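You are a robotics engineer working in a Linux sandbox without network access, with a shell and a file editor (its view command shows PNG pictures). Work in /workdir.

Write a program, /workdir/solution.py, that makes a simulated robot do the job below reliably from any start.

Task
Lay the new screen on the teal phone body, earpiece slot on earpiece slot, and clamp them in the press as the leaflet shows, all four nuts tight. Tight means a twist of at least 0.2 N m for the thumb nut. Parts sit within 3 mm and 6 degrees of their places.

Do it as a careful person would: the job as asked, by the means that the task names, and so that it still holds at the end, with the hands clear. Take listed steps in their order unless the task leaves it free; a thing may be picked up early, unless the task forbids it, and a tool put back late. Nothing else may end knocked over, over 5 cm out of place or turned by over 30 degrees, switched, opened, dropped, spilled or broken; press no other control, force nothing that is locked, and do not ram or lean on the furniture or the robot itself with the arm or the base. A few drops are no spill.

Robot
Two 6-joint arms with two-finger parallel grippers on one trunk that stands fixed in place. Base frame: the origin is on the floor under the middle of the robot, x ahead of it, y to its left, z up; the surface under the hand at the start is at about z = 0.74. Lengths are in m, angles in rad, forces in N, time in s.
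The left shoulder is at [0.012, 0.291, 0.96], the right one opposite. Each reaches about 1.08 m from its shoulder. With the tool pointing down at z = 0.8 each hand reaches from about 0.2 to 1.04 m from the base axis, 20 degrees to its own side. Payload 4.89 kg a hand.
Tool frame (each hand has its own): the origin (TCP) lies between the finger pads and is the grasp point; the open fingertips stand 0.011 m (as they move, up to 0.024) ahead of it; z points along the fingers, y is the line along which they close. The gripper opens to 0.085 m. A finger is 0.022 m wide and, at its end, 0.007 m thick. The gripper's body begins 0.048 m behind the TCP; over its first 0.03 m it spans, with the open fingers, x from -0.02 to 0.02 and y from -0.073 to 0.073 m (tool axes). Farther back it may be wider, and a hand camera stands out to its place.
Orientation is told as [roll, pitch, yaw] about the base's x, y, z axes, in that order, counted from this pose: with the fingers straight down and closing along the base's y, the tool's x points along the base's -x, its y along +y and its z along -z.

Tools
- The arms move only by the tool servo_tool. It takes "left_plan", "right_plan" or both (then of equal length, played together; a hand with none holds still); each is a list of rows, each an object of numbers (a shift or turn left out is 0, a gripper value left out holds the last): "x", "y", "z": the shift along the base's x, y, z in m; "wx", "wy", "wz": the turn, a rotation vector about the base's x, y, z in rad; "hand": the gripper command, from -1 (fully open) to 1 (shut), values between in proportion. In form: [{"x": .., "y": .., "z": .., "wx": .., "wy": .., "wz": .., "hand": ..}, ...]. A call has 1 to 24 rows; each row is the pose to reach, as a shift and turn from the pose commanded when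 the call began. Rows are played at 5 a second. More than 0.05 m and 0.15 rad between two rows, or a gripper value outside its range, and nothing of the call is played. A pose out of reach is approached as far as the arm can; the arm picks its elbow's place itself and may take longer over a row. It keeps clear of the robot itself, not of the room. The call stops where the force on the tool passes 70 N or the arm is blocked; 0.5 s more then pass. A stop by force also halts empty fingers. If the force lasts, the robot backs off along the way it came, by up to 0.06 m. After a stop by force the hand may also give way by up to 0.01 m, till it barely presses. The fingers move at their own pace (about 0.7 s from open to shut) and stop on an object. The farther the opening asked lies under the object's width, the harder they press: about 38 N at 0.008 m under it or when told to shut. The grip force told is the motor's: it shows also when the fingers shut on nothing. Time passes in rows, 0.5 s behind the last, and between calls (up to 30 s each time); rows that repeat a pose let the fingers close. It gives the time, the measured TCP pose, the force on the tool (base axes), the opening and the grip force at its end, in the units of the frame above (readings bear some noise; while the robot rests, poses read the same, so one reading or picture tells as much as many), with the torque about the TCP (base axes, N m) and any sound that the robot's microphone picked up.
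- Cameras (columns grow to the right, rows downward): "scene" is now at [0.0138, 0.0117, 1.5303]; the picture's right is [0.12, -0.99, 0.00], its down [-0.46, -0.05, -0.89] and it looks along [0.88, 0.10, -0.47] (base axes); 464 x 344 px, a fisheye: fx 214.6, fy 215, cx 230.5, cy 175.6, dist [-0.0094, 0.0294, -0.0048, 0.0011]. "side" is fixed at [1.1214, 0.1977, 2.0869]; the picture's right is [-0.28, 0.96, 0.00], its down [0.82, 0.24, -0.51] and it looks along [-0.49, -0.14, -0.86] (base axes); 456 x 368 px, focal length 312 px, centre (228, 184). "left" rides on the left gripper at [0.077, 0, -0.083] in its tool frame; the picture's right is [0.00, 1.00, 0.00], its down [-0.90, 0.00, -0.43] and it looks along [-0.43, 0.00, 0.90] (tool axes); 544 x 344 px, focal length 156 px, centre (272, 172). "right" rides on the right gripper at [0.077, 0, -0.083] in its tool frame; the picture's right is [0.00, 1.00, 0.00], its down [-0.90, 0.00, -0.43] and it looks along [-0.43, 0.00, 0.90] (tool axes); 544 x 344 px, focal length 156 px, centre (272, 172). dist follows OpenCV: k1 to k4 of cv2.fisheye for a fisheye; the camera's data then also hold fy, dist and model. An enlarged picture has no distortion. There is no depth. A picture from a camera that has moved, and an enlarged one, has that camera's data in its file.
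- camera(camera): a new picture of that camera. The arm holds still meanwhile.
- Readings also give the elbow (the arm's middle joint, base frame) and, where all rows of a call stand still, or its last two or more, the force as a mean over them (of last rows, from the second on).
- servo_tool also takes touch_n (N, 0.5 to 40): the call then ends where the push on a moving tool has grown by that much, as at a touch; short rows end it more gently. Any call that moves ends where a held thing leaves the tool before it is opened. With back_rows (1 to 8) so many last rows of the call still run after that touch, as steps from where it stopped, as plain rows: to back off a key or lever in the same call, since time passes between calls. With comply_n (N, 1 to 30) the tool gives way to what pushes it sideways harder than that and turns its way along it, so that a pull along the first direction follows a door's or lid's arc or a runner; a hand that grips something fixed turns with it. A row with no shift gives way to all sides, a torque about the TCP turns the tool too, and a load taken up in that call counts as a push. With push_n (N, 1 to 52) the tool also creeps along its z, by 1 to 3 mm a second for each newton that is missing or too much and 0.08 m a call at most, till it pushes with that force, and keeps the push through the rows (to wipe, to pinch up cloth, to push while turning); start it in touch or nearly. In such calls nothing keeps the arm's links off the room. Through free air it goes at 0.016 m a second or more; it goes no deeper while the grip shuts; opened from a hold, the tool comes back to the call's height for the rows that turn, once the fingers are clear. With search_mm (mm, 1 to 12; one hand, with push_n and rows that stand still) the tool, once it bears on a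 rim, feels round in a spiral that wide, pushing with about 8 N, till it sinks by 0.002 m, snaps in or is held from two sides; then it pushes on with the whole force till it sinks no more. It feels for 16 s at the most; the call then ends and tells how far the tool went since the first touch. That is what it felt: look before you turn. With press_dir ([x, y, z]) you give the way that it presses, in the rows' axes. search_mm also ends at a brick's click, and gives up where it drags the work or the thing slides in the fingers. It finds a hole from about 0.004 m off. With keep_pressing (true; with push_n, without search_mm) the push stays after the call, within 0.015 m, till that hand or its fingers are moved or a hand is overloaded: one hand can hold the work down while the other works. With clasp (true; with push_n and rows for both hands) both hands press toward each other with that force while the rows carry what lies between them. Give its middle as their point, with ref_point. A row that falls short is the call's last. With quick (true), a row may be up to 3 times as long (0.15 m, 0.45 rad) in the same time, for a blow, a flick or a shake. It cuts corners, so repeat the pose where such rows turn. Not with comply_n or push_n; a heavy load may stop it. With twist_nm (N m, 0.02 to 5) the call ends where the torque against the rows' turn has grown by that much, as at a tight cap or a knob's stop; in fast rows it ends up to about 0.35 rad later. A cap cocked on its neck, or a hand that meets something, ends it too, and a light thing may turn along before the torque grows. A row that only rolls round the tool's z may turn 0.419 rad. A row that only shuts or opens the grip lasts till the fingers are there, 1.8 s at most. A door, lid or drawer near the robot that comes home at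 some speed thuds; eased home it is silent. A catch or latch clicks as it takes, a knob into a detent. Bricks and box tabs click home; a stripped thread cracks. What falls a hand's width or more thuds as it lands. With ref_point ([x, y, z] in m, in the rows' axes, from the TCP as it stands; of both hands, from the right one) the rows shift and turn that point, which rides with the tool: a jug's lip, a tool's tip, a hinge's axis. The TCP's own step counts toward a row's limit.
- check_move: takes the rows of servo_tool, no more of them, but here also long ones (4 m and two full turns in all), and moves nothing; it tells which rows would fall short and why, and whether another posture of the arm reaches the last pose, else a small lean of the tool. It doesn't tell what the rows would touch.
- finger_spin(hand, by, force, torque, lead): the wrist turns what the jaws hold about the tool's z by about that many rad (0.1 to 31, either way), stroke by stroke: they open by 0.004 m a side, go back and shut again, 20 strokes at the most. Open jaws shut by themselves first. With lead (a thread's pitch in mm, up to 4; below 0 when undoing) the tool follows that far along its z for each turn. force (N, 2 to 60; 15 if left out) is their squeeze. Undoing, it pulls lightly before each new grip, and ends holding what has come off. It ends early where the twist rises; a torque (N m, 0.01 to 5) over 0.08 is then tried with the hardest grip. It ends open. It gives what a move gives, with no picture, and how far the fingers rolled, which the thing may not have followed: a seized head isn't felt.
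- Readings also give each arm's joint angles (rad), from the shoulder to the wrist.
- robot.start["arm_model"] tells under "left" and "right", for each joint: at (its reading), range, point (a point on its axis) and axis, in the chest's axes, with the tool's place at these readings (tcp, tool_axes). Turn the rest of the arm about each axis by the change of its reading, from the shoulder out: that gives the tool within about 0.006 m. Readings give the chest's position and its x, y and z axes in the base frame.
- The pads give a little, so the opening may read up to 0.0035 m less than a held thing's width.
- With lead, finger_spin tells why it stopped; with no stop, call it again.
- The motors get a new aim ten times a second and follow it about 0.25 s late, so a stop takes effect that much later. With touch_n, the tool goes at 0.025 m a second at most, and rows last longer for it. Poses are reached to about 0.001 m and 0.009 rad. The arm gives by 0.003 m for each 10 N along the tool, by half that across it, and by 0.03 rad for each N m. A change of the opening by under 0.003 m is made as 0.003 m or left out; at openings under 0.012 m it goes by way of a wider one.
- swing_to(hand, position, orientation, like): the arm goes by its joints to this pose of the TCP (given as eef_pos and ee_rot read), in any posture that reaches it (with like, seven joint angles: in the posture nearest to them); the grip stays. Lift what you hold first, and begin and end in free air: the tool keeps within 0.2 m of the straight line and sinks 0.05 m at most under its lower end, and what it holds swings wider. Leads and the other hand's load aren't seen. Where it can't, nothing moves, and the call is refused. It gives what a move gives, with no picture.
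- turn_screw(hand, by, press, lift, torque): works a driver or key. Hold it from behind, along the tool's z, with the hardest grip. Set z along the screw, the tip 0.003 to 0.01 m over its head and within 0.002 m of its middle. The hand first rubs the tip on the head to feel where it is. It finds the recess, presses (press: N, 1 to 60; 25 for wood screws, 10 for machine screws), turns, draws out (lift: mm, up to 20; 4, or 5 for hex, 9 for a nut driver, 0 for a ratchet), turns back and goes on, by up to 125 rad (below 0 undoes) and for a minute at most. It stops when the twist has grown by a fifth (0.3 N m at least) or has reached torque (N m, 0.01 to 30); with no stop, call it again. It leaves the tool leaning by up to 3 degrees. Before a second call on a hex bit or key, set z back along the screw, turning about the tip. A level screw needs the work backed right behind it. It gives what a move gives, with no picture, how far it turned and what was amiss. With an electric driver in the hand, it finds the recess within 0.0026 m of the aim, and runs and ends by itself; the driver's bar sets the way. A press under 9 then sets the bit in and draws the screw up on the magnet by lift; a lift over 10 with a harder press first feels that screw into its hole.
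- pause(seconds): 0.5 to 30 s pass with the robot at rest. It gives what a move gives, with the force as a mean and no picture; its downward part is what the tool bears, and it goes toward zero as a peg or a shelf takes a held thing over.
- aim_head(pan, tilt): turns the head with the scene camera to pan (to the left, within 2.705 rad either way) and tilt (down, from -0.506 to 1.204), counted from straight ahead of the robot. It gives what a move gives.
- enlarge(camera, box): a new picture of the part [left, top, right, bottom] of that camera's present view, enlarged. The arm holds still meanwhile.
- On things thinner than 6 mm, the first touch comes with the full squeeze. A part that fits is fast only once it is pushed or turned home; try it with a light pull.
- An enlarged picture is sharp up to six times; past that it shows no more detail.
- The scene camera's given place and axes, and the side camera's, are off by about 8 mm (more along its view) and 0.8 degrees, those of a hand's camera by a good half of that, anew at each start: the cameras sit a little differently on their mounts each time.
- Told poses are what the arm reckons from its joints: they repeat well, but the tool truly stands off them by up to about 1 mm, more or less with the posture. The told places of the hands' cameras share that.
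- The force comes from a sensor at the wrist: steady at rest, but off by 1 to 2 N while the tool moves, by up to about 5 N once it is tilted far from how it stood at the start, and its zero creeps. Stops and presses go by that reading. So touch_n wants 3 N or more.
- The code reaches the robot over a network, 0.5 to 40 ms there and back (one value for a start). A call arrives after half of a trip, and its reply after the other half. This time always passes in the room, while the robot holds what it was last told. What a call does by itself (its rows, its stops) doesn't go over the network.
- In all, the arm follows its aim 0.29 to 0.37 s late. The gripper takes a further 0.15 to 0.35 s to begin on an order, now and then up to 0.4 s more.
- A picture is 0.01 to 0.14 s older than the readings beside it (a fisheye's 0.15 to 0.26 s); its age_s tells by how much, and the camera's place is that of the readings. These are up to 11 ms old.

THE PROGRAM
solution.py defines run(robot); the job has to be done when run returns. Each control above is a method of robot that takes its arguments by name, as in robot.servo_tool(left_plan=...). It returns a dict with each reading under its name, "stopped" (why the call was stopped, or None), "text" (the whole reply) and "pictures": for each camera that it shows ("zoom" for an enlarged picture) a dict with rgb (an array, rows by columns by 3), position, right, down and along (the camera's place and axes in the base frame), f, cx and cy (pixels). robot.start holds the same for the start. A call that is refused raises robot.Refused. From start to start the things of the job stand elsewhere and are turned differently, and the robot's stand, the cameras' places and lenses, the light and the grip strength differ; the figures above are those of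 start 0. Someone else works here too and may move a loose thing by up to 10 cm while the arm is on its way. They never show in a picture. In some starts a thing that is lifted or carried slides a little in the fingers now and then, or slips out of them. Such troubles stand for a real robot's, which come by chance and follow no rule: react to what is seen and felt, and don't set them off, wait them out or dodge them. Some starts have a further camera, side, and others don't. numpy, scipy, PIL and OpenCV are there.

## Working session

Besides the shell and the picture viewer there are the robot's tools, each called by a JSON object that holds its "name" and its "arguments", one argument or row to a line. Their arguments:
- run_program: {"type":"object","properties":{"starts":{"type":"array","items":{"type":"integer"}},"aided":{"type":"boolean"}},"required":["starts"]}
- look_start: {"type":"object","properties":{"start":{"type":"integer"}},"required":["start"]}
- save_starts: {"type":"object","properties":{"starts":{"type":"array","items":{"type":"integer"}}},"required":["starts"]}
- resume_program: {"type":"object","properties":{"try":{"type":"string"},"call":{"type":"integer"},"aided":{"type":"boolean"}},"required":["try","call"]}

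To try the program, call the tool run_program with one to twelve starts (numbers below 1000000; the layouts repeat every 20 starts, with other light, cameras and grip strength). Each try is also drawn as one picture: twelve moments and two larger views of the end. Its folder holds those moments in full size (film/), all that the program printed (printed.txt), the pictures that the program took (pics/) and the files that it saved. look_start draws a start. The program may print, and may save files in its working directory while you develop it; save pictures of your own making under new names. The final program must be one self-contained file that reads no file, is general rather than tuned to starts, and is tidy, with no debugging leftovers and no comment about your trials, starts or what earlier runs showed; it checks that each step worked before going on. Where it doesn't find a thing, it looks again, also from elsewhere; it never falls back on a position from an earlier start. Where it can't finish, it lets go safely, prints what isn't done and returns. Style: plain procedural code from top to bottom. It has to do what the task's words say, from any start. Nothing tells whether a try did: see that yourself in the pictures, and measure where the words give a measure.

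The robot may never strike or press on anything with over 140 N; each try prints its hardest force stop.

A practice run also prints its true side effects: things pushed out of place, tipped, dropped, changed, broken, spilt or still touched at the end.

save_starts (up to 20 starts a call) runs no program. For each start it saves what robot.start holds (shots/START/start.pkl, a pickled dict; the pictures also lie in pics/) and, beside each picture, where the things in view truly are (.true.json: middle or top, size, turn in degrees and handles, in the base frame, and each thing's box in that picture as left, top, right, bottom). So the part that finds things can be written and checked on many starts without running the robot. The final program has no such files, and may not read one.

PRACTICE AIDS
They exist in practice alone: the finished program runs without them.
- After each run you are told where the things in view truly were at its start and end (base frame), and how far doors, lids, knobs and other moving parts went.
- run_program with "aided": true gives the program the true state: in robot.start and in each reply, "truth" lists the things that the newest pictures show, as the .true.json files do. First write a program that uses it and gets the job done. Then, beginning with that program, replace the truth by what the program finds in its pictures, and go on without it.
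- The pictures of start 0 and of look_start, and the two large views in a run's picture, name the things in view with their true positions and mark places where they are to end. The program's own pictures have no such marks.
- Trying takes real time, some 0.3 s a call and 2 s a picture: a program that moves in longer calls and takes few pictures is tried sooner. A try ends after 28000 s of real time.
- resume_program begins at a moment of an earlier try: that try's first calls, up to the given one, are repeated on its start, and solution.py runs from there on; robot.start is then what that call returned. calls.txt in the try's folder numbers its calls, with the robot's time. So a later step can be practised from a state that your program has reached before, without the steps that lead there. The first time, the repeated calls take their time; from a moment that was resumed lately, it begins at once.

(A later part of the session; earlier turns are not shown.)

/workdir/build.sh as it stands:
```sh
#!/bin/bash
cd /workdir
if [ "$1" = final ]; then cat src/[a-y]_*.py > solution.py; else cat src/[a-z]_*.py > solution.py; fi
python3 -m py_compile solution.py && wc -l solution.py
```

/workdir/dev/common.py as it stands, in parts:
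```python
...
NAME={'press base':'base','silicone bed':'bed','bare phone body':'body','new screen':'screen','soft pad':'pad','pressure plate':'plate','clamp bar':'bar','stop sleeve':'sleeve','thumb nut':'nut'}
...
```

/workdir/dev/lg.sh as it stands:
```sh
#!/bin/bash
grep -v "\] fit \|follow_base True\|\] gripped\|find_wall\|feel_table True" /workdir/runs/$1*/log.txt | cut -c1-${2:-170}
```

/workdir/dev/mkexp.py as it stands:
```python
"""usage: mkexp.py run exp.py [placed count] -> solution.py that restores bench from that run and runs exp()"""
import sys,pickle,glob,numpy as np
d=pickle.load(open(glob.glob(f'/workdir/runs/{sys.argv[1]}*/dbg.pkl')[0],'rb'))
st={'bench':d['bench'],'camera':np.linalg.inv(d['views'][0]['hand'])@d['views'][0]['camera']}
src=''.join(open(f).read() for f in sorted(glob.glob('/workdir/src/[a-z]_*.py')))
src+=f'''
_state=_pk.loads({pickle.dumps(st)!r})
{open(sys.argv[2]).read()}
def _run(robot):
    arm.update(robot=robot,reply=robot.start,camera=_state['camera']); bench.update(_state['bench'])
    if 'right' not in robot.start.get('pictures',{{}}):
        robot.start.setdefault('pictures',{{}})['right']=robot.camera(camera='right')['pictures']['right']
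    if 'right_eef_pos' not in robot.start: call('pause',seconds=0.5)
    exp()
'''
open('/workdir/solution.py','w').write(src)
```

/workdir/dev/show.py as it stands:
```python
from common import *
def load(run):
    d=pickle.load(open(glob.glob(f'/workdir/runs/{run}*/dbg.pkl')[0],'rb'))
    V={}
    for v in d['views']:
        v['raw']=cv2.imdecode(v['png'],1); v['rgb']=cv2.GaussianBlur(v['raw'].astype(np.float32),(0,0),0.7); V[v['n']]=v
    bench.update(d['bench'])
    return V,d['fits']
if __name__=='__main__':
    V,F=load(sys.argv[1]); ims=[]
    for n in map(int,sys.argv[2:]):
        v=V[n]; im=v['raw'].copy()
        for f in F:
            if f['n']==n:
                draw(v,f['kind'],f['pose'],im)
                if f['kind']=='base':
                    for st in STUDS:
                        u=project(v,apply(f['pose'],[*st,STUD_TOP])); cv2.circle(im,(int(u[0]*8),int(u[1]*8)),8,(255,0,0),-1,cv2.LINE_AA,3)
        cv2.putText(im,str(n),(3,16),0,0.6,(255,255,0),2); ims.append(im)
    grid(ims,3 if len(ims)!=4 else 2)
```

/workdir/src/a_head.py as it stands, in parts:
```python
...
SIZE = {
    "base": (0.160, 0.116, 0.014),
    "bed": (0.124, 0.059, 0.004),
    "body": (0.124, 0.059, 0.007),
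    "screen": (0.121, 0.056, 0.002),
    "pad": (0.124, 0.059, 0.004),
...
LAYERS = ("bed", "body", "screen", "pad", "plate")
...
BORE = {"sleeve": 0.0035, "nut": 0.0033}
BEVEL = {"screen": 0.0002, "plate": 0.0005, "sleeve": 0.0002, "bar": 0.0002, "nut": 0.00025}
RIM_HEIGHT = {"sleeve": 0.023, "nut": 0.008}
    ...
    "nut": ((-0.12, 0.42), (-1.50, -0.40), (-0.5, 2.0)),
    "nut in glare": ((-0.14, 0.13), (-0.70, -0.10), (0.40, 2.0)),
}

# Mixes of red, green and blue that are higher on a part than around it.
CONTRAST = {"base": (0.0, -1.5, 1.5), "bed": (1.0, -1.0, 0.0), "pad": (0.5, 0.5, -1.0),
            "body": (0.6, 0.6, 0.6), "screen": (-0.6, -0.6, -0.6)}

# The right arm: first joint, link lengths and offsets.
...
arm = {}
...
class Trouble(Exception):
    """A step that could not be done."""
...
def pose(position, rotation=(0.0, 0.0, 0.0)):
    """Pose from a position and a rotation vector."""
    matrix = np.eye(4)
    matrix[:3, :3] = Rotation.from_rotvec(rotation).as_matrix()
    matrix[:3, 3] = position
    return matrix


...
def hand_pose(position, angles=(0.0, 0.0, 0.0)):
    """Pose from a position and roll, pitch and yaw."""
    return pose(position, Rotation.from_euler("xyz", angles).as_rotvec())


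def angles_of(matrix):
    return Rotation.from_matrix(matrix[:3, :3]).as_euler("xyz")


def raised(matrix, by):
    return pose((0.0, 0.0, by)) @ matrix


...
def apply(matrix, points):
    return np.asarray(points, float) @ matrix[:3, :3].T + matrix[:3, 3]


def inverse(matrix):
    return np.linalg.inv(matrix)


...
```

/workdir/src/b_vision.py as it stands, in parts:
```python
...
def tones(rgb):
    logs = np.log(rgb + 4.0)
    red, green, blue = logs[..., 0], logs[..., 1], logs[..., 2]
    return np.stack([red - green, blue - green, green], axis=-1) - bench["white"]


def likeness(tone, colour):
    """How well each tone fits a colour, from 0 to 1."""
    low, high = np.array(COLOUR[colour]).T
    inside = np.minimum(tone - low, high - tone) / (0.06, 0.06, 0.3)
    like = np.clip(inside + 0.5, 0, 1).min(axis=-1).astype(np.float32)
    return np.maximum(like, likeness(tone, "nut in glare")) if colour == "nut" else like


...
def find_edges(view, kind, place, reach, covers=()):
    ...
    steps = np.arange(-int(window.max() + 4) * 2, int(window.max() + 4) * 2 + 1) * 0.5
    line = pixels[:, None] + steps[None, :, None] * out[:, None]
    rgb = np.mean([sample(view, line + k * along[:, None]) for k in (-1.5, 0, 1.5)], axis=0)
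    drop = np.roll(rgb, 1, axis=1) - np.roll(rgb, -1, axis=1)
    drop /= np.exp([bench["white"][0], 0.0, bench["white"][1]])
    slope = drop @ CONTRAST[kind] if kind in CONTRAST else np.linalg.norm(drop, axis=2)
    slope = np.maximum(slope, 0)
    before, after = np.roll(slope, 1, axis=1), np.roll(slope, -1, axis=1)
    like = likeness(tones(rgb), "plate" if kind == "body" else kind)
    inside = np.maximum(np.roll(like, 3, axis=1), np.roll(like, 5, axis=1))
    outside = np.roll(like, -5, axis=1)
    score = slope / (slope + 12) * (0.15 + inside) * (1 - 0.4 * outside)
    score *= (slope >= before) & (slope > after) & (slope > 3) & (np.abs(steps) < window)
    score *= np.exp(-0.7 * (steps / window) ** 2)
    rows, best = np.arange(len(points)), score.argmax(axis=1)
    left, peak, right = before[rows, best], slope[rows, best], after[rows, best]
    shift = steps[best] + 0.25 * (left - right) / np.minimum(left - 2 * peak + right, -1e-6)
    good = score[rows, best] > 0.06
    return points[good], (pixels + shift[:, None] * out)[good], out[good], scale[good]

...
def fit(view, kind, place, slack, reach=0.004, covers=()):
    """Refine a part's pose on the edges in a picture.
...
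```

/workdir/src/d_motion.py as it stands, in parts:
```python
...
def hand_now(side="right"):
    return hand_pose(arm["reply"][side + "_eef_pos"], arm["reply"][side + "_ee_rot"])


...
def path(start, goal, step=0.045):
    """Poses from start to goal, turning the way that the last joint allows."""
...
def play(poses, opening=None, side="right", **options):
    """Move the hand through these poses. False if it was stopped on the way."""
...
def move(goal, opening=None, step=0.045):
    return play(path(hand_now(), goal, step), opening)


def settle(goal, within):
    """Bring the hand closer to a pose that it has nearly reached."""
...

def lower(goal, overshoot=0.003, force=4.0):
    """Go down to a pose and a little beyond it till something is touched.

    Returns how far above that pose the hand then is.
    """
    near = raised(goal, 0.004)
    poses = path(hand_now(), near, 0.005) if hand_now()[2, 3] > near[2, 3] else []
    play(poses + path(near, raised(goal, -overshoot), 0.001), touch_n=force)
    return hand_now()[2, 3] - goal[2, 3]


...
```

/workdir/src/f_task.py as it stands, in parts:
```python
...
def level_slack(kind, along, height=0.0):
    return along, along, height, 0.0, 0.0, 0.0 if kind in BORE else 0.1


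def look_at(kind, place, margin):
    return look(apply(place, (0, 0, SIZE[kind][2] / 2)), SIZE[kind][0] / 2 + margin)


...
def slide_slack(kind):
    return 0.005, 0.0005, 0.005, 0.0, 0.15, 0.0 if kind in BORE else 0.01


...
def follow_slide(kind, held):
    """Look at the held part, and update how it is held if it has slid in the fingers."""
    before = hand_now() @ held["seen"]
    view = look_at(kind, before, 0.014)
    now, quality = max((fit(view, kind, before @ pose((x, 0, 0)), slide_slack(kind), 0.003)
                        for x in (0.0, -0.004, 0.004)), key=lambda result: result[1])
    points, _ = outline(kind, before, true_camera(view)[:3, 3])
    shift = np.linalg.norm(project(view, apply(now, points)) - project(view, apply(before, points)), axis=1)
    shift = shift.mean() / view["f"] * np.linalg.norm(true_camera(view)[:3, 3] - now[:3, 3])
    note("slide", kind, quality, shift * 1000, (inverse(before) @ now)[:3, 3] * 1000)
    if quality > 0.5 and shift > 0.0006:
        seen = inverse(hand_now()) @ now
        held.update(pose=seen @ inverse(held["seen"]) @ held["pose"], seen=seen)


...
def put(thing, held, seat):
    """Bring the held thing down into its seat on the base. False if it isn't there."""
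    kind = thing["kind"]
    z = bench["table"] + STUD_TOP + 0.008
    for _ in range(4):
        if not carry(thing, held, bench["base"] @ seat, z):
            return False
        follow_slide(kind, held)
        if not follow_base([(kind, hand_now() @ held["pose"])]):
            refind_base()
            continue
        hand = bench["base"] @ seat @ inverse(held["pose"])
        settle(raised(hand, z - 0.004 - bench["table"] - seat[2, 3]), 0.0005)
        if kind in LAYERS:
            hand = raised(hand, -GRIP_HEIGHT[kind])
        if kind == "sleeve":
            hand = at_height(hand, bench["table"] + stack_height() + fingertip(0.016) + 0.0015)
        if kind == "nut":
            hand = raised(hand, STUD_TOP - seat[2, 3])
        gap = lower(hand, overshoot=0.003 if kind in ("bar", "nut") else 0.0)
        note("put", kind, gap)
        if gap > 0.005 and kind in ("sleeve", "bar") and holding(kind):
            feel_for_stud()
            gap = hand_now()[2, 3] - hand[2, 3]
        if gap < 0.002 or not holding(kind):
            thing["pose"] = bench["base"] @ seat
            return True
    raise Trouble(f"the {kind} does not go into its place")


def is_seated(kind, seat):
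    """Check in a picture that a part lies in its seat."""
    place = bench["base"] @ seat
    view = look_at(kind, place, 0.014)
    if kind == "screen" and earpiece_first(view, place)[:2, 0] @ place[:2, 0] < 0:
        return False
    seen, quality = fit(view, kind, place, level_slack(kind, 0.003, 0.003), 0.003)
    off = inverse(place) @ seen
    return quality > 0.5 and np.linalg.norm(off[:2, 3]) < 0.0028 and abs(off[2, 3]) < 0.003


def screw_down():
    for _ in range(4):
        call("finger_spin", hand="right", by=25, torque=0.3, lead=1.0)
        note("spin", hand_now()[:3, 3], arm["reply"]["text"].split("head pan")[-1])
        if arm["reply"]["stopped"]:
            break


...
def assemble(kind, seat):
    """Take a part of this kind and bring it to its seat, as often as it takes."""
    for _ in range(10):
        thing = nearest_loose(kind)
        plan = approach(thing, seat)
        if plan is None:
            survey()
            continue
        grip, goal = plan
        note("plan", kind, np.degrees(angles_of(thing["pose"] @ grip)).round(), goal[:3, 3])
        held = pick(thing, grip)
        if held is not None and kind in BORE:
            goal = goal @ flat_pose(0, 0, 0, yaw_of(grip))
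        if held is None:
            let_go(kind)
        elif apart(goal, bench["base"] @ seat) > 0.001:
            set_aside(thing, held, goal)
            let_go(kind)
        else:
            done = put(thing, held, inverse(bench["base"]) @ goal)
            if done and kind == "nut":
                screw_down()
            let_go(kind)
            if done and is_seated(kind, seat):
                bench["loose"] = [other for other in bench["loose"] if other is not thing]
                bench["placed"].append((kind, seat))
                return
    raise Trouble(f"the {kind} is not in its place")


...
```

```bash
cd /workdir; python3 - <<'E'
import re
p='src/a_head.py'; s=open(p).read()
s=s.replace('''    "nut in glare": ((-0.14, 0.13), (-0.70, -0.10), (0.40, 2.0)),
}
''','''    "nut in glare": ((-0.14, 0.13), (-0.70, -0.10), (0.40, 2.0)),
    "grey": ((-0.17, 0.12), (-0.15, 0.14), (-2.5, 2.0)),
}

# The colour just inside a part's outline, where it is not the part's own.
RIM_COLOUR = {"body": "plate", "plate": "grey", "sleeve": "grey"}
''')
open(p,'w').write(s)
p='src/b_vision.py'; s=open(p).read()
s=s.replace('''likeness(tones(rgb), "plate" if kind == "body" else kind)''','''likeness(tones(rgb), RIM_COLOUR.get(kind, kind))''')
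s=s.replace('''(0.15 + inside) * (1 - 0.4 * outside)''','''(0.15 * (kind != "plate") + inside) * (1 - 0.4 * outside)''')
open(p,'w').write(s)
E
cd dev; cat > t_refit.py <<'E'
from show import *
def truth_of(v,k,p):
    T=[t for t in v['truth'] or [] if NAME.get(t['name'])==k]
    if not T: return ''
    t=min(T,key=lambda t:np.linalg.norm(t['centre'][:2]-p[:2,3]))
    return ((apply(p,(0,0,SIZE[k][2]/2))-t['centre'])*1000).round(1)
kinds=sys.argv[2].split(',')
for run in sys.argv[1].split(','):
  V,F=load(run)
  for f in F:
    if f['kind'] in kinds and f['n']>25 and f['q']>0:
        v=V[f['n']]; g=f['guess']; k=f['kind']
        p,q=fit(v,k,g,f['slack'],f['reach'],f['covers'])
        print(run,f['n'],k,f"q {f['q']:.2f}->{q:.2f}",truth_of(v,k,f['pose']),'->',truth_of(v,k,p),np.degrees(angles_of(inverse(g)@p)).round(1))
E
python3 t_refit.py 009,013 plate; python3 t_refit.py 009,013 sleeve | head -60
```

```text
009 122 plate q 0.72->0.82 [-0.1 -1.1  0.3] -> [ 0.3 -0.8  0.3] [0.  0.  0.3]
009 131 plate q 0.66->1.00 [-0.7 -0.7  0.3] -> [-0.3 -0.2  0.3] [ 0.   0.  -0.3]
009 135 plate q 0.97->1.00 [-0.9 -0.8 -0.9] -> [-0.8 -1.6  0.7] [-0.  -0.3  0. ]
009 142 plate q 0.88->0.97 [ 0.1 -0.6 -1.4] -> [ 0.2 -1.6  1.1] [ 0.   0.  -0.4]
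013 115 plate q 1.00->1.00 [-0.1  0.4  0.7] -> [-0.1  0.4  0.7] [ 0.   0.  -1.8]
013 115 plate q 1.00->1.00 [-0.   0.3  0.2] -> [-0.   0.3  0.2] [0. 0. 0.]
013 119 plate q 0.88->0.88 [-0.6  0.6  0.2] -> [-0.6  0.6  0.2] [0.  0.  0.1]
013 119 plate q 0.88->0.88 [-0.6  0.6  0.7] -> [-0.6  0.6  0.7] [-0.   0.5 -0.1]
013 123 plate q 0.88->0.91 [ 0.2 -0.5  0.3] -> [ 0.2 -0.5  0.3] [-0.  -0.6  0.1]
013 123 plate q 0.72->0.75 [0.8 4.4 0.3] -> [0.8 4.4 0.3] [-0.  -0.5  0.1]
013 123 plate q 0.91->0.87 [-0.3 -5.   0.3] -> [-0.4 -6.   0.3] [-0.  -0.5  0.1]
013 129 plate q 0.66->0.54 [-0.6 -6.6  0.6] -> [-0.6 -7.5  0.2] [ 0.   0.  -0.4]
009 144 sleeve q 1.00->1.00 [-0.7 -0.4  0.8] -> [-0.6 -0.4  0.8] [0. 0. 0.]
009 154 sleeve q 0.65->0.95 [-0.7 -0.7 -0.2] -> [-0.4 -0.8 -0.2] [0. 0. 0.]
009 160 sleeve q 0.77->0.93 [ 0.8 -0.9 -1.4] -> [ 0.9 -0.8 -1.3] [-0.   1.4 -0. ]
009 166 sleeve q 0.90->0.91 [ 0.2 -1.7  1. ] -> [-1.2 -2.2  3.9] [ 0.  0. -0.]
009 168 sleeve q 1.00->1.00 [-1.3 -2.4  0.8] -> [-1.3 -2.3  0.8] [0. 0. 0.]
009 178 sleeve q 0.71->0.95 [ 0.4 -1.  -0.2] -> [ 0.6 -1.1 -0.2] [0. 0. 0.]
009 184 sleeve q 0.76->0.98 [-0.7 -1.3  0.3] -> [ 0.5 -1.3 -0.6] [-0.   1.2 -0. ]
009 190 sleeve q 0.85->0.87 [-0.2 -1.3  1.5] -> [-1.9 -1.5  5. ] [0. 0. 0.]
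009 192 sleeve q 1.00->1.00 [ 0.1 -0.7  0.8] -> [ 0.2 -0.6  0.8] [0. 0. 0.]
009 202 sleeve q 0.64->1.00 [ 0.3 -0.5 -0.2] -> [ 0.5 -0.6 -0.2] [0. 0. 0.]
009 206 sleeve q 0.73->0.95 [-0.2 -0.7  0.1] -> [ 0.9 -0.7 -0.8] [0.  1.3 0. ]
009 211 sleeve q 0.90->0.83 [-0.1 -1.   1.4] -> [-2.  -1.1  5.1] [ 0.  0. -0.]
009 213 sleeve q 1.00->0.96 [ 0.2 -0.7  0.8] -> [ 0.3 -0.6  0.8] [0. 0. 0.]
009 223 sleeve q 0.84->1.00 [ 0.  -0.5 -0.2] -> [ 0.2 -0.4 -0.2] [0. 0. 0.]
009 229 sleeve q 0.73->0.95 [ 0.2 -0.8 -0.1] -> [ 0.9 -0.8 -0.7] [0.  0.9 0. ]
009 237 sleeve q 0.33->0.33 [  7.7  -1.9 -35.8] -> [  5.8  -2.  -32. ] [0. 0. 0.]
013 131 sleeve q 0.87->1.00 [-2.1 -0.7  3.8] -> [-1.  -0.4  1.8] [0. 0. 0.]
013 131 sleeve q 0.88->1.00 [-0.4 -0.3  0.7] -> [-0.4 -0.3  0.7] [0. 0. 0.]
013 135 sleeve q 0.75->0.95 [-0.4 -1.1 -0.3] -> [-0.3 -1.  -0.3] [0. 0. 0.]
013 135 sleeve q 0.75->0.97 [-0.8 -1.1  0.1] -> [-0.6 -1.  -0.1] [-0.  -1.3 -0. ]
013 138 sleeve q 0.77->0.95 [ 0.4 -0.7 -1.2] -> [ 0.5 -0.7 -1.2] [-0.   2.2 -0. ]
013 138 sleeve q 0.32->0.43 [-4.8 -2.   0. ] -> [-7.6 -2.   3.2] [-0.   3.8 -0. ]
013 138 sleeve q 0.37->0.95 [-4.3 -1.5  8. ] -> [ 0.5 -0.7 -1.2] [-0.   2.2 -0. ]
013 146 sleeve q 0.70->0.83 [-2.3 -1.   4.3] -> [-2.2 -1.   4.2] [ 0.  0. -0.]
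013 148 sleeve q 0.73->0.81 [-1.9 -0.4  4.1] -> [-1.9 -0.4  4.1] [0. 0. 0.]
013 148 sleeve q 0.73->0.83 [-2.2 -0.4  4.7] -> [-2.2 -0.3  4.7] [0. 0. 0.]
013 152 sleeve q 0.88->0.53 [ 0.4 -0.2  3.7] -> [-3.8  1.3  3.7] [0. 0. 0.]
013 152 sleeve q 0.92->0.96 [-1.1 -0.3  0.1] -> [ 0.6 -0.3  2.3] [ 0.  -1.3  0. ]
013 159 sleeve q 0.87->1.00 [-1.7 -0.5  3.8] -> [-0.5 -0.2  1.5] [0. 0. 0.]
013 159 sleeve q 0.87->1.00 [-0.1 -0.1  0.7] -> [-0.1 -0.   0.7] [0. 0. 0.]
013 163 sleeve q 0.83->0.98 [ 0.6 -0.4 -0.3] -> [ 0.6 -0.4 -0.3] [0. 0. 0.]
013 163 sleeve q 0.75->0.98 [ 1.  -0.2 -1. ] -> [ 1.2 -0.2 -1.2] [0.  1.3 0. ]
013 166 sleeve q 0.86->1.00 [ 0.9 -0.2 -0.5] -> [ 0.9 -0.2 -0.5] [-0.   0.1  0. ]
013 166 sleeve q 0.34->0.56 [-3.8 -1.4  0.2] -> [-15.4  -3.3  17.7] [-0.  -7.3  0. ]
013 166 sleeve q 0.33->0.60 [-3.4 -1.4  7.8] -> [ 5.3  0.7 -5.9] [ 0.  13.5  0. ]
013 173 sleeve q 0.73->0.81 [-1.8 -0.6  4. ] -> [-1.7 -0.6  4. ] [ 0.  0. -0.]
013 175 sleeve q 0.67->0.79 [-1.9 -0.5  4.4] -> [-1.9 -0.5  4.3] [0. 0. 0.]
013 175 sleeve q 0.67->0.79 [-2.1 -0.5  4.7] -> [-2.1 -0.5  4.7] [0. 0. 0.]
013 182 sleeve q 1.00->1.00 [ 0.1 -0.7  4. ] -> [ 0.1 -0.7  4. ] [0. 0. 0.]
013 182 sleeve q 1.00->1.00 [ 0.1 -0.7  4.7] -> [ 0.1 -0.7  4.7] [0. 0. 0.]
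013 189 sleeve q 0.30->0.49 [1.3 0.5 3.7] -> [1.3 0.6 3.7] [0. 0. 0.]
013 203 sleeve q 0.90->1.00 [-1.7  0.2  3.8] -> [-0.5  0.2  1.7] [0. 0. 0.]
013 203 sleeve q 0.93->1.00 [0.1 0.2 0.7] -> [0.1 0.2 0.7] [0. 0. 0.]
013 207 sleeve q 0.85->1.00 [ 0.1 -0.5 -0.3] -> [ 0.1 -0.6 -0.3] [0. 0. 0.]
013 207 sleeve q 0.86->0.98 [-0.3 -0.5  0.1] -> [ 0.9 -0.5 -1.4] [0.  1.3 0. ]
013 210 sleeve q 0.83->0.95 [ 0.4 -0.6 -0.2] -> [ 0.4 -0.6 -0.2] [-0.   2.4 -0. ]
013 210 sleeve q 0.32->0.50 [-1.5  1.5 45.5] -> [-5.6  1.3 50.6] [ 0.  -3.5  0. ]
013 210 sleeve q 0.33->0.94 [-2.8  1.7 55.1] -> [ 0.4 -0.6 -0.2] [-0.   2.4  0. ]
013 218 sleeve q 0.88->0.94 [-0.1 -0.3  0.5] -> [ 1.  -0.4 -1. ] [-0.   2.3 -0. ]
013 218 sleeve q 0.28->0.53 [-4.6 -0.2  0.5] -> [-8.7 -0.1  5.5] [ 0. -1. -0.]
013 218 sleeve q 0.51->0.94 [ 5.8 -0.9 -6.8] -> [ 1.  -0.4 -1. ] [-0.   2.2 -0. ]
013 226 sleeve q 0.78->1.00 [ 0.3 -0.4 -1.1] -> [ 0.3 -0.4 -1.1] [0.  3.2 0. ]
013 226 sleeve q 0.30->0.47 [-4.2 -0.3 -0.6] -> [-3.8  0.  -1.2] [0.  2.2 0. ]
013 226 sleeve q 0.53->0.98 [ 3.6 -0.9 43.7] -> [ 0.3 -0.4 -1.1] [0.  3.2 0. ]
013 234 sleeve q 0.77->1.00 [ 0.3  0.5 48.3] -> [ 0.3  0.5 48.3] [-0.   1.6 -0. ]
013 234 sleeve q 0.27->0.48 [-0.4 -0.6 -3.1] -> [-0.4  0.5 44.9] [ 0.  -1.9  0. ]
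013 234 sleeve q 0.52->1.00 [ 4.4  0.1 43.9] -> [ 0.3  0.5 48.3] [-0.   1.6  0. ]
```

```bash
cd /workdir/dev; python3 - <<'E'
from show import *
V,F=load('013')
for n in (146,148,152,173,182,189):
    print(n,[(t['name'][:9],t['centre'],t['foot_top_z'],t['tilt']) for t in V[n]['truth'] if t['name'] in('stop sleeve','pressure plate') and abs(t['centre'][0]-0.65)<0.05], [f['pose'][:3,3] for f in F if f['n']==n])
V,F=load('009')
for n in (166,190,211):
    print(n,[(t['name'][:9],t['centre'],t['foot_top_z'],t['tilt']) for t in V[n]['truth'] if t['name'] in('stop sleeve','pressure plate','soft pad','new screen','bare phone body') and t['centre'][2]>0.755], [f['pose'][:3,3] for f in F if f['n']==n])
E
python3 show.py 013 146 148 173 182 119 189
```

```text
146 [('pressure ', [0.626, -0.176, 0.776], [0.77, 0.781], 2), ('stop slee', [0.666, -0.226, 0.765], [0.754, 0.777], 0)] [array([ 0.6637, -0.227 ,  0.7578])]
148 [('pressure ', [0.626, -0.176, 0.776], [0.77, 0.781], 2), ('stop slee', [0.666, -0.226, 0.765], [0.754, 0.777], 0)] [array([ 0.6641, -0.2264,  0.7576]), array([ 0.6638, -0.2264,  0.7582])]
152 [('pressure ', [0.626, -0.176, 0.776], [0.77, 0.781], 2), ('stop slee', [0.666, -0.227, 0.766], [0.754, 0.777], 1)] [array([ 0.6664, -0.2272,  0.7582]), array([ 0.6637, -0.2273,  0.7547])]
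173 [('pressure ', [0.626, -0.176, 0.776], [0.77, 0.781], 2), ('stop slee', [0.666, -0.226, 0.765], [0.754, 0.777], 0)] [array([ 0.6642, -0.2266,  0.7575])]
182 [('pressure ', [0.626, -0.176, 0.776], [0.77, 0.781], 2), ('stop slee', [0.665, -0.226, 0.765], [0.754, 0.777], 0)] [array([ 0.6651, -0.2267,  0.7575]), array([ 0.6651, -0.2267,  0.7582])]
189 [('pressure ', [0.626, -0.176, 0.776], [0.77, 0.781], 2), ('stop slee', [0.665, -0.227, 0.766], [0.754, 0.777], 0)] [array([ 0.6663, -0.2265,  0.7582])]
166 [('bare phon', [0.662, -0.185, 0.758], [0.754, 0.761], 0), ('new scree', [0.66, -0.184, 0.762], [0.76, 0.764], 1), ('soft pad', [0.662, -0.185, 0.765], [0.762, 0.767], 1), ('pressure ', [0.661, -0.184, 0.77], [0.766, 0.773], 1), ('stop slee', [0.616, -0.145, 0.765], [0.754, 0.777], 0)] [array([ 0.6162, -0.1467,  0.7545])]
190 [('bare phon', [0.662, -0.185, 0.758], [0.754, 0.761], 0), ('new scree', [0.66, -0.184, 0.762], [0.76, 0.764], 1), ('soft pad', [0.662, -0.185, 0.765], [0.762, 0.767], 1), ('pressure ', [0.661, -0.184, 0.77], [0.766, 0.773], 1), ('stop slee', [0.616, -0.145, 0.765], [0.754, 0.777], 0), ('stop slee', [0.706, -0.223, 0.765], [0.754, 0.777], 0)] [array([ 0.7058, -0.2243,  0.755 ])]
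211 [('bare phon', [0.662, -0.185, 0.758], [0.754, 0.761], 0), ('new scree', [0.66, -0.184, 0.762], [0.76, 0.764], 1), ('soft pad', [0.662, -0.185, 0.765], [0.762, 0.767], 1), ('pressure ', [0.661, -0.184, 0.77], [0.766, 0.773], 1), ('stop slee', [0.616, -0.145, 0.765], [0.754, 0.777], 0), ('stop slee', [0.704, -0.144, 0.765], [0.754, 0.777], 0), ('stop slee', [0.706, -0.223, 0.765], [0.754, 0.777], 0)] [array([ 0.7039, -0.145 ,  0.7549])]
```

View /workdir/m1.png

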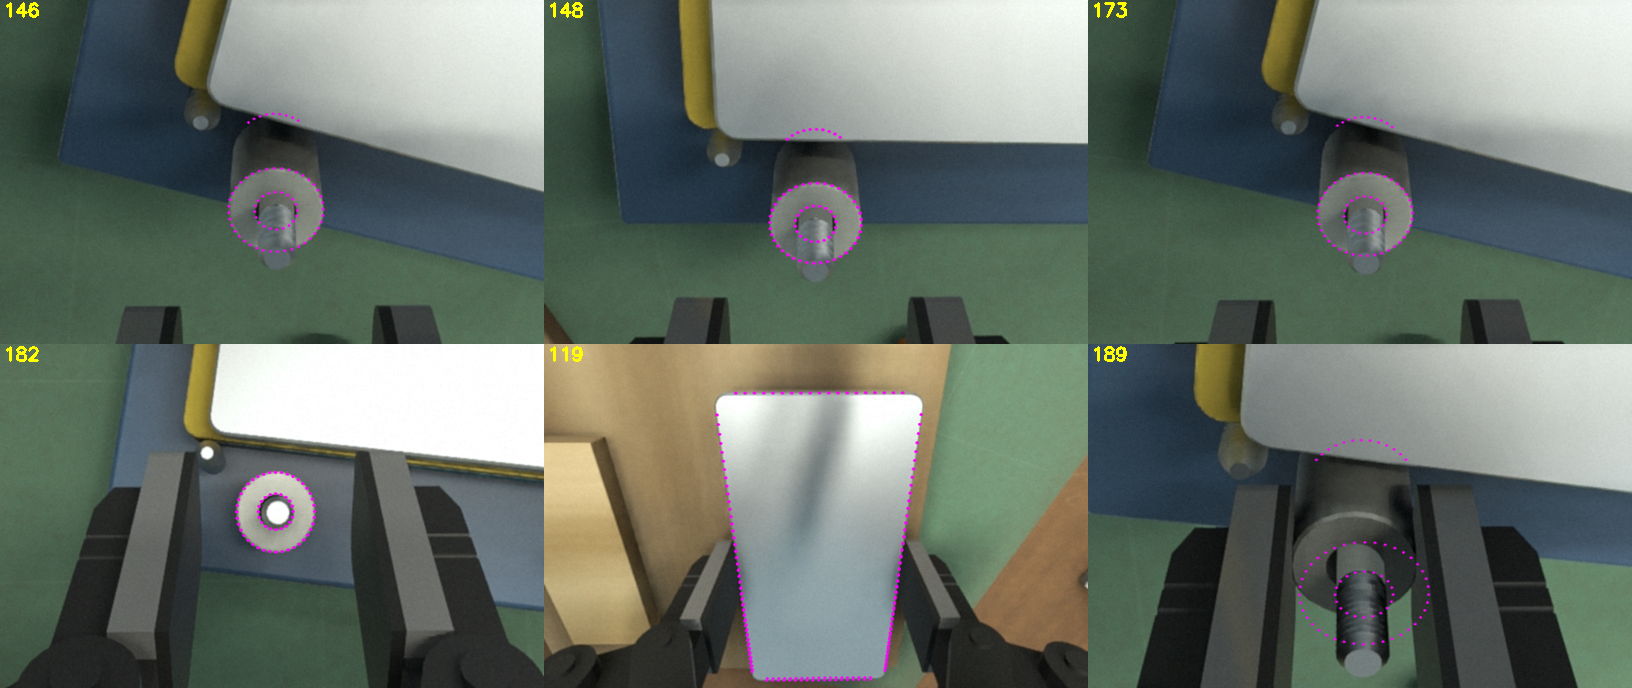

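```bash
cd /workdir; sed -n 40,46p runs/013_start26/calls.txt | cut -c1-160; sed -i 's/"sleeve": 0.0002, "bar"/"bar"/' src/a_head.py; cat > dev/e2.py <<'E'
np.set_printoptions(precision=1,suppress=True,linewidth=170)
def exp():
    seat=hand_pose((0.6264,-0.1813,0.7726),(0,0,1.455))
    # clearance: inside the pins, feel sideways
    move(raised(seat,0.03)); settle(raised(seat,0.025),0.0005)
    play(path(hand_now(),raised(seat,0.004),0.005),touch_n=10)
    print('in',(inverse(seat)@hand_now())[:3,3]*1000,arm['reply']['right_ft_force'],arm['reply']['stopped'])
    for ax in (0,1):
        out=[]
        for d in (0,0.8,1.6,2.4,0,-0.8,-1.6,-2.4,0):
            v=np.zeros(3); v[ax]=d/1000; v[2]=0.004
            g=seat@pose(v); play([g,g,g])
            out.append((round((inverse(seat)@hand_now())[ax,3]*1000,1),round(float((seat[:3,:3].T@arm['reply']['right_ft_force'])[ax]),1)))
        print(ax,out)
    for opt in (dict(touch_n=4),dict(touch_n=10),dict(touch_n=8,comply_n=1.5),dict(comply_n=1.5)):
        for off in ((0,0.0012),(0,-0.0012),(0.0012,0),(-0.0012,0)):
            move(raised(seat,0.028),step=0.01); g=seat@pose((*off,0)); settle(raised(g,0.025),0.0004); a=(inverse(seat)@hand_now())[:3,3]*1000
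            t=arm['reply']['t']
            try: play(path(hand_now(),raised(g,0.001),0.003),**opt)
            except Exception as e: print(e); break
            h=inverse(seat)@hand_now()
            print(opt,a[:2],'->',h[:3,3]*1000,np.degrees(angles_of(h)),arm['reply']['right_ft_force'],round(arm['reply']['t']-t,1),str(arm['reply']['stopped'])[:20])
    look_at('bed',hand_now()@pose((0,0,-0.02)),0.02)
E
python3 dev/mkexp.py 013 dev/e2.py
```

```text
40 62.8 s enlarge
41 63.0 s enlarge
42 63.9 s servo_tool
43 64.8 s servo_tool
44 66.9 s servo_tool
45 68.0 s servo_tool
46 68.8 s servo_tool
```

{"name": "resume_program", "arguments": {
  "try": "013_start26",
  "call": 43,
  "aided": true
}}

```text
start 26: the program ran to its end; ended at 183 s after 101 calls; force stops 0; side effects: sp bed is still touched; picture: runs/014_start26/film.png
truly, at the start (base frame, m): press base middle [0.627, -0.181, 0.766], turned -97.0 degrees; silicone bed middle [0.52, 0.015, 0.758], turned -90.0 degrees; bare phone body middle [0.61, 0.015, 0.76], turned -90.0 degrees; new screen middle [0.7, 0.015, 0.757], turned -90.0 degrees; soft pad middle [0.62, -0.399, 0.758], turned -72.0 degrees; pressure plate middle [0.705, -0.371, 0.759], turned -72.0 degrees; clamp bar middle [0.465, -0.398, 0.744], turned -20.0 degrees; clamp bar middle [0.525, -0.343, 0.744], turned -2.0 degrees; stop sleeve middle [0.477, -0.295, 0.751], turned 53.0 degrees; stop sleeve middle [0.531, -0.158, 0.751], turned -51.0 degrees; stop sleeve middle [0.767, 0.012, 0.751], turned 22.0 degrees; stop sleeve middle [0.527, -0.223, 0.751], turned 119.0 degrees; thumb nut middle [0.487, -0.159, 0.747], turned 112.0 degrees; thumb nut middle [0.728, -0.205, 0.747], turned 102.0 degrees;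 thumb nut middle [0.434, -0.093, 0.747], turned 78.0 degrees; thumb nut middle [0.445, 0.051, 0.747], turned -162.0 degrees
truly, at the end (base frame, m): press base middle [0.626, -0.182, 0.766], turned -97.0 degrees; silicone bed middle [0.626, -0.183, 0.761], turned -97.0 degrees; bare phone body middle [0.61, 0.015, 0.76], turned -90.0 degrees; new screen middle [0.7, 0.015, 0.757], turned -90.0 degrees; soft pad middle [0.62, -0.399, 0.758], turned -72.0 degrees; pressure plate middle [0.705, -0.371, 0.759], turned -72.0 degrees; clamp bar middle [0.465, -0.398, 0.744], turned -20.0 degrees; clamp bar middle [0.525, -0.343, 0.744], turned -2.0 degrees; stop sleeve middle [0.477, -0.295, 0.751], turned 53.0 degrees; stop sleeve middle [0.531, -0.158, 0.751], turned -51.0 degrees; stop sleeve middle [0.767, 0.012, 0.751], turned 22.0 degrees; stop sleeve middle [0.527, -0.223, 0.751], turned 119.0 degrees; thumb nut middle [0.487, -0.159, 0.747], turned 112.0 degrees; thumb nut middle [0.728, -0.205, 0.747], turned 102.0 degrees; thumb nut middle [0.434, -0.093, 0.747], turned 78.0 degrees; thumb nut middle [0.445, 0.051, 0.747], turned -162.0 degrees
in [0.4 0.1 4.3] [0.4, -0.1, 0.0] None
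0 [(np.float64(0.4), -0.2), (np.float64(0.3), -0.2), (np.float64(1.1), 0.1), (np.float64(1.3), -6.0), (np.float64(1.2), -0.9), (np.float64(0.1), 1.9), (np.float64(-0.0), 8.2), (np.float64(-0.8), 10.7), (np.float64(-0.8), 10.8)]
1 [(np.float64(0.2), -0.4), (np.float64(0.0), 0.7), (np.float64(0.6), -3.5), (np.float64(0.7), -8.7), (np.float64(0.5), -5.9), (np.float64(0.4), -4.6), (np.float64(-0.2), 0.2), (np.float64(-0.4), 4.7), (np.float64(-0.5), 5.1)]
{'touch_n': 4} [-0.9  0.5] -> [ 0.3  0.6 10.2] [-0.   0.3 -0.2] [0.7, 0.0, -0.9] 2.0 stopped in row 7 (ri
{'touch_n': 4} [ 0.6 -1.3] -> [-0.2 -0.5 15.3] [-0.   0.1 -0.1] [0.6, -0.3, -0.1] 1.7 stopped in row 6 (ri
{'touch_n': 4} [2.2 0.2] -> [ 0.4 -0.2 15.3] [0.1 0.2 0.3] [0.5, -0.3, -0.2] 1.7 stopped in row 6 (ri
{'touch_n': 4} [-1.4 -0.5] -> [-0.6  0.2 14.4] [ 0.2  0.3 -0.2] [0.6, -0.6, 0.2] 1.9 stopped in row 7 (ri
{'touch_n': 10} [0.1 1.7] -> [-0.   0.3  1.7] [-0.  -0.4  0.1] [3.1, -0.5, 2.0] 2.4 None
{'touch_n': 10} [ 0.6 -1. ] -> [-0.5 -0.5  1.2] [ 0.   0.1 -0.1] [-2.5, 0.5, 2.1] 2.5 None
{'touch_n': 10} [1.5 0.2] -> [ 0.7 -0.2 15.1] [-0.4 -0.2 -0.1] [-0.4, -0.7, 0.3] 1.8 stopped in row 7 (ri
{'touch_n': 10} [-1.4 -0.4] -> [-0.7 -0.3  1. ] [-0.1 -0.1 -0.1] [-0.6, 0.1, 0.3] 2.5 None
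{'touch_n': 8, 'comply_n': 1.5} [-0.8  1.9] -> [0.4 0.4 1.7] [-0.1 -0.1 -0.2] [0.9, -0.4, -0.5] 2.4 None
{'touch_n': 8, 'comply_n': 1.5} [ 0.3 -0.3] -> [-0.1 -0.7 14.9] [-0.2  0.2  0.1] [-1.3, 0.0, 0.1] 1.7 stopped in row 6 (ri
{'touch_n': 8, 'comply_n': 1.5} [ 1.  -0.2] -> [ 0.6 -0.1 14.6] [-0.1 -0.4  0.1] [-0.7, -1.0, -0.1] 1.8 stopped in row 7 (ri
{'touch_n': 8, 'comply_n': 1.5} [-0.9  0.3] -> [-0.6  0.4  1. ] [ 0.1  0.  -0. ] [0.2, -0.4, -0.1] 2.5 None
{'comply_n': 1.5} [-0.2  1.5] -> [-0.5  0.5  1.4] [ 0.1  0.  -0. ] [0.6, 0.0, 0.4] 2.4 None
{'comply_n': 1.5} [ 0.8 -1.6] -> [-0.5 -0.5  1. ] [ 0.1  0.1 -0.2] [0.2, -0.1, -0.2] 2.4 None
{'comply_n': 1.5} [1.  0.2] -> [ 0.3 -0.1  1.3] [ 0.1  0.2 -0.1] [-0.2, -0.9, 0.4] 2.3 None
{'comply_n': 1.5} [-0.3 -0.6] -> [-0.5  0.5  1.4] [-0.2  0.8 -0.2] [0.9, 0.0, 0.0] 2.4 None
```

```bash
cd /workdir; python3 - <<'E'
p='src/d_motion.py'; s=open(p).read()
s=s.replace('''def lower(goal, overshoot=0.003, force=4.0):''','''def lower(goal, overshoot=0.003, force=4.0, **options):''')
s=s.replace('''0.001), touch_n=force)''','''0.001), touch_n=force, **options)''')
open(p,'w').write(s)
p='src/f_task.py'; s=open(p).read()
s=s.replace('''    now, quality = max((fit(view, kind, before @ pose((x, 0, 0)), slide_slack(kind), 0.003)
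                        for x in (0.0, -0.004, 0.004)), key=lambda result: result[1])
''','''    now, quality = fit(view, kind, before, slide_slack(kind), 0.003)
    for x in (-0.004, 0.004, -0.008, 0.008):
        if quality < 0.9:
            other, better = fit(view, kind, before @ pose((x, 0, 0)), slide_slack(kind), 0.003)
            if better > quality + 0.07:
                now, quality = other, better
''')
s=s.replace('''        gap = lower(hand, overshoot=0.003 if kind in ("bar", "nut") else 0.0)
''','''        if kind in LAYERS and kind != "screen":
            gap = lower(hand, overshoot=0.0, force=20, comply_n=1.5)
        else:
            gap = lower(hand, overshoot=0.003 if kind in ("bar", "nut") else 0.0)
''')
s=s.replace('''    seen, quality = fit(view, kind, place, level_slack(kind, 0.003, 0.003), 0.003)
    off = inverse(place) @ seen
    return quality > 0.5''','''    seen, quality = fit(view, kind, place, level_slack(kind, 0.003, 0.0 if kind in BORE else 0.003), 0.003)
    off = inverse(place) @ seen
    return quality > 0.6''')
s=s.replace('''            if done and kind == "nut":
                screw_down()
''','''            if done and kind == "nut":
                screw_down()
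                raise Trouble("stop")
''')
open(p,'w').write(s)
E
./build.sh
```

```text
1155 solution.py
```

{"name": "run_program", "arguments": {
  "starts": [26],
  "aided": true
}}

```text
start 26: the program ran to its end; ended at 518 s after 230 calls; force stops 0; side effects: none; picture: runs/015_start26/film.png
truly, at the start (base frame, m): press base middle [0.627, -0.181, 0.766], turned -97.0 degrees; silicone bed middle [0.52, 0.015, 0.758], turned -90.0 degrees; bare phone body middle [0.61, 0.015, 0.76], turned -90.0 degrees; new screen middle [0.7, 0.015, 0.757], turned -90.0 degrees; soft pad middle [0.62, -0.399, 0.758], turned -72.0 degrees; pressure plate middle [0.705, -0.371, 0.759], turned -72.0 degrees; clamp bar middle [0.465, -0.398, 0.744], turned -20.0 degrees; clamp bar middle [0.525, -0.343, 0.744], turned -2.0 degrees; stop sleeve middle [0.477, -0.295, 0.751], turned 53.0 degrees; stop sleeve middle [0.531, -0.158, 0.751], turned -51.0 degrees; stop sleeve middle [0.767, 0.012, 0.751], turned 22.0 degrees; stop sleeve middle [0.527, -0.223, 0.751], turned 119.0 degrees; thumb nut middle [0.487, -0.159, 0.747], turned 112.0 degrees; thumb nut middle [0.728, -0.205, 0.747], turned 102.0 degrees; thumb nut middle [0.434, -0.093, 0.747], turned 78.0 degrees; thumb nut middle [0.445, 0.051, 0.747], turned -162.0 degrees
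truly, at the end (base frame, m): press base middle [0.624, -0.181, 0.766], turned -96.0 degrees; silicone bed middle [0.624, -0.181, 0.756], turned -96.0 degrees; bare phone body middle [0.624, -0.182, 0.762], turned -96.0 degrees; new screen middle [0.624, -0.181, 0.765], turned -96.0 degrees; soft pad middle [0.624, -0.181, 0.768], turned 84.0 degrees; pressure plate middle [0.624, -0.181, 0.773], turned 84.0 degrees; clamp bar middle [0.628, -0.141, 0.781], turned -96.0 degrees; clamp bar middle [0.621, -0.221, 0.781], turned -95.0 degrees; stop sleeve middle [0.576, -0.217, 0.765], turned -29.0 degrees; stop sleeve middle [0.665, -0.225, 0.765], turned -61.0 degrees; stop sleeve middle [0.673, -0.146, 0.765], turned 50.0 degrees; stop sleeve middle [0.584, -0.136, 0.765], turned -169.0 degrees; thumb nut middle [0.487, -0.159, 0.747], turned 112.0 degrees; thumb nut middle [0.664, -0.225, 0.792], turned 73.0 degrees; thumb nut middle [0.434, -0.093, 0.747], turned 78.0 degrees; thumb nut middle [0.445, 0.051, 0.747], turned -162.0 degrees
Not done: stop
```

```bash
cd /workdir; dev/lg.sh 015 400 | grep -v "lifted\|plan " | cut -c1-420; tail -12 runs/015_start26/all.txt | cut -c1-330
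```

```text
[20 t34] calibrate True [-0.0014 -0.0011  0.0081  0.0036  0.0068  0.0036] | w 0.0848 g 0.0
[22 t37] label 60.8602 35.8748 | w 0.0848 g 0.0
[30 t46] survey bed518,14 bod608,17 scr698,14 pad620,-400 pla704,-370 bar464,-397 bar524,-343 nut434,-94 nut728,-206 nut486,-160 nut445,51 sle527,-223 sle477,-295 sle531,-158 sle767,12 | w 0.0848 g 0.1
[39 t64] slide bed 1.0 0.3238 [-0.1998 -0.0313 -0.1759] | w 0.0589 g 20.3
[42 t68] put bed 0.0001 | w 0.0589 g 20.3
[45 t71] is_seated bed True | w 0.071 g 0.2
[54 t84] slide body 1.0 0.0171 [-0.0206 -0.0077 -0.0413] | w 0.0592 g 20.4
[58 t90] put body 0.0002 | w 0.0592 g 20.6
[61 t92] is_seated body True | w 0.0717 g 0.1
[70 t106] slide screen 0.9896 0.1805 [ 0.0474  0.0296 -0.2116] | w 0.0557 g 20.1
[74 t111] put screen 0.0007 | w 0.0557 g 20.4
[77 t113] is_seated screen True | w 0.0675 g 0.1
[88 t134] slide pad 1.0 0.5419 [ 0.3744 -0.0879 -0.2592] | w 0.0592 g 20.4
[91 t137] put pad -0.0001 | w 0.0592 g 20.1
[94 t140] is_seated pad True | w 0.071 g 0.1
[105 t160] slide plate 0.9737 0.4882 [-0.3789 -0.0409 -0.0533] | w 0.0589 g 21.3
[110 t165] put plate -0.0 | w 0.0589 g 20.4
[113 t168] is_seated plate True | w 0.0704 g 0.0
[123 t181] slide sleeve 0.9836 0.0366 [-0.0436  0.0061 -0.0093] | w 0.0147 g 12.7
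[128 t186] put sleeve -0.0001 | w 0.0147 g 11.9
[131 t188] is_seated sleeve True | w 0.0243 g 0.0
[140 t201] slide sleeve 0.9841 0.0399 [-0.1011  0.0315  0.1381] | w 0.0154 g 20.9
[144 t205] put sleeve 0.0144 | w 0.0154 g 20.7
[145 t224] search None | w 0.0147 g 20.9
[148 t227] is_seated sleeve True | w 0.024 g 0.1
[157 t242] slide sleeve 0.9524 0.0669 [-0.1029 -0.0559  0.0933] | w 0.016 g 13.7
[162 t245] put sleeve 0.026 | w 0.016 g 13.8
[163 t266] search None | w 0.0147 g 20.7
[166 t269] is_seated sleeve True | w 0.024 g 0.1
[175 t282] slide sleeve 0.9836 1.162 [ 0.8218  0.071  -0.483 ] | w 0.0147 g 20.5
[178 t286] put sleeve -0.0006 | w 0.0147 g 20.8
[181 t288] is_seated sleeve True | w 0.024 g 0.1
[190 t303] slide bar 0.875 1.0334 [ 0.7624 -0.122   0.3799] | w 0.0179 g 15.1
[193 t306] put bar 0.0073 | w 0.0179 g 14.6
[194 t314] STOP servo_tool stopped in row 3 (right hand): it sank and bears again, or is held from two sides; the commanded pose is now the measured one [0.638, -0.2227, 0.8014] | w 0.0179 g 14.6
[194 t314] search stopped in row 3 (right hand): it sank and bears again, or is held from two sides; the commanded pose is now the measured one | w 0.0179 g 14.6
[197 t316] is_seated bar True | w 0.0304 g 0.1
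[206 t330] slide bar 0.9123 1.8209 [ 0.3865 -0.1474  1.9495] | w 0.0179 g 14.3
[211 t335] put bar 0.0016 | w 0.0179 g 14.3
[214 t338] is_seated bar True | w 0.0304 g 0.0
[223 t349] slide nut 0.8507 0.3266 [ 1.1319  0.0473 -1.1754] | w 0.0259 g 20.7
[226 t352] put nut -0.0019 | w 0.0259 g 20.6
[227 t417] spin [ 0.6639 -0.2255  0.8161] , tilt: [-0.539, 0.548]
fingers rolled: 18.326
strokes: 7 | w 0.039 g 0.1
[228 t479] spin [ 0.6638 -0.2256  0.8139] , tilt: [-0.539, 0.548]
fingers rolled: 15.708
strokes: 6 | w 0.039 g 0.0
[229 t516] STOP finger_spin the twist at the wrist rose to the torque asked for [0.6645, -0.2258, 0.814] | w 0.0397 g 0.1
[229 t516] spin [ 0.6645 -0.2258  0.814 ] , tilt: [-0.539, 0.548]
fingers rolled: 4.206
strokes: 4
stopped: the twist at the wrist rose to the torque asked for | w 0.0397 g 0.1
215 servo_tool {'right_plan': 4} [0.7273, -0.2068, 0.8349] [0.0, 0.002, 0.261] [0.3, -0.8, 0.0] 0.0346 0.0 None
217 servo_tool {'right_plan': 1} [0.7278, -0.2046, 0.835] [-0.002, 0.0, 0.259] [0.9, -0.6, 0.5] 0.0346 0.2 None
218 servo_tool {'right_plan': 18, 'touch_n': 4.0} [0.7274, -0.2053, 0.767] [-0.002, 0.0, 0.259] [0.1, -0.6, 0.2] 0.0346 0.1 None
219 servo_tool {'right_plan': 1} [0.7273, -0.2053, 0.767] [-0.002, 0.0, 0.267] [0.2, -0.9, 0.6] 0.0259 20.1 None
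221 servo_tool {'right_plan': 4} [0.7274, -0.2058, 0.84] [0.0, 0.002, 0.267] [0.2, -1.1, -0.9] 0.0259 20.2 None
222 servo_tool {'right_plan': 2} [0.6635, -0.2262, 0.828] [0.0, -0.002, 0.159] [1.1, -0.9, -0.4] 0.0259 20.7 None
225 servo_tool {'right_plan': 1} [0.6636, -0.2254, 0.8239] [0.0, 0.0, 0.159] [0.1, -1.2, -0.1] 0.0259 20.2 None
226 servo_tool {'right_plan': 8, 'touch_n': 4.0} [0.6632, -0.2253, 0.8181] [0.0, 0.0, 0.159] [-0.6, -1.5, 0.5] 0.0259 20.6 stopped in row 8 (right hand): the force on the tool changed by as much as was asked; the commanded pose now lies on the row's line, as far along as the tool got
227 finger_spin {'hand': 'right', 'by': 25, 'torque': 0.3, 'lead': 1.0} [0.6639, -0.2255, 0.8161] [-0.007, -0.005, -2.461] [0.7, -0.7, -0.2] 0.039 0.1 None
228 finger_spin {'hand': 'right', 'by': 25, 'torque': 0.3, 'lead': 1.0} [0.6638, -0.2256, 0.8139] [-0.002, 0.003, -2.462] [-0.7, -1.2, 0.1] 0.039 0.0 None
229 finger_spin {'hand': 'right', 'by': 25, 'torque': 0.3, 'lead': 1.0} [0.6645, -0.2258, 0.814] [0.007, 0.007, 0.07] [0.2, -0.8, -0.4] 0.0397 0.1 the twist at the wrist rose to the torque asked for
230 servo_tool {'right_plan': 10} [0.6644, -0.226, 0.9997] [0.007, 0.007, 0.07] [0.5, -0.5, -0.5] 0.0397 0.0 None
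```

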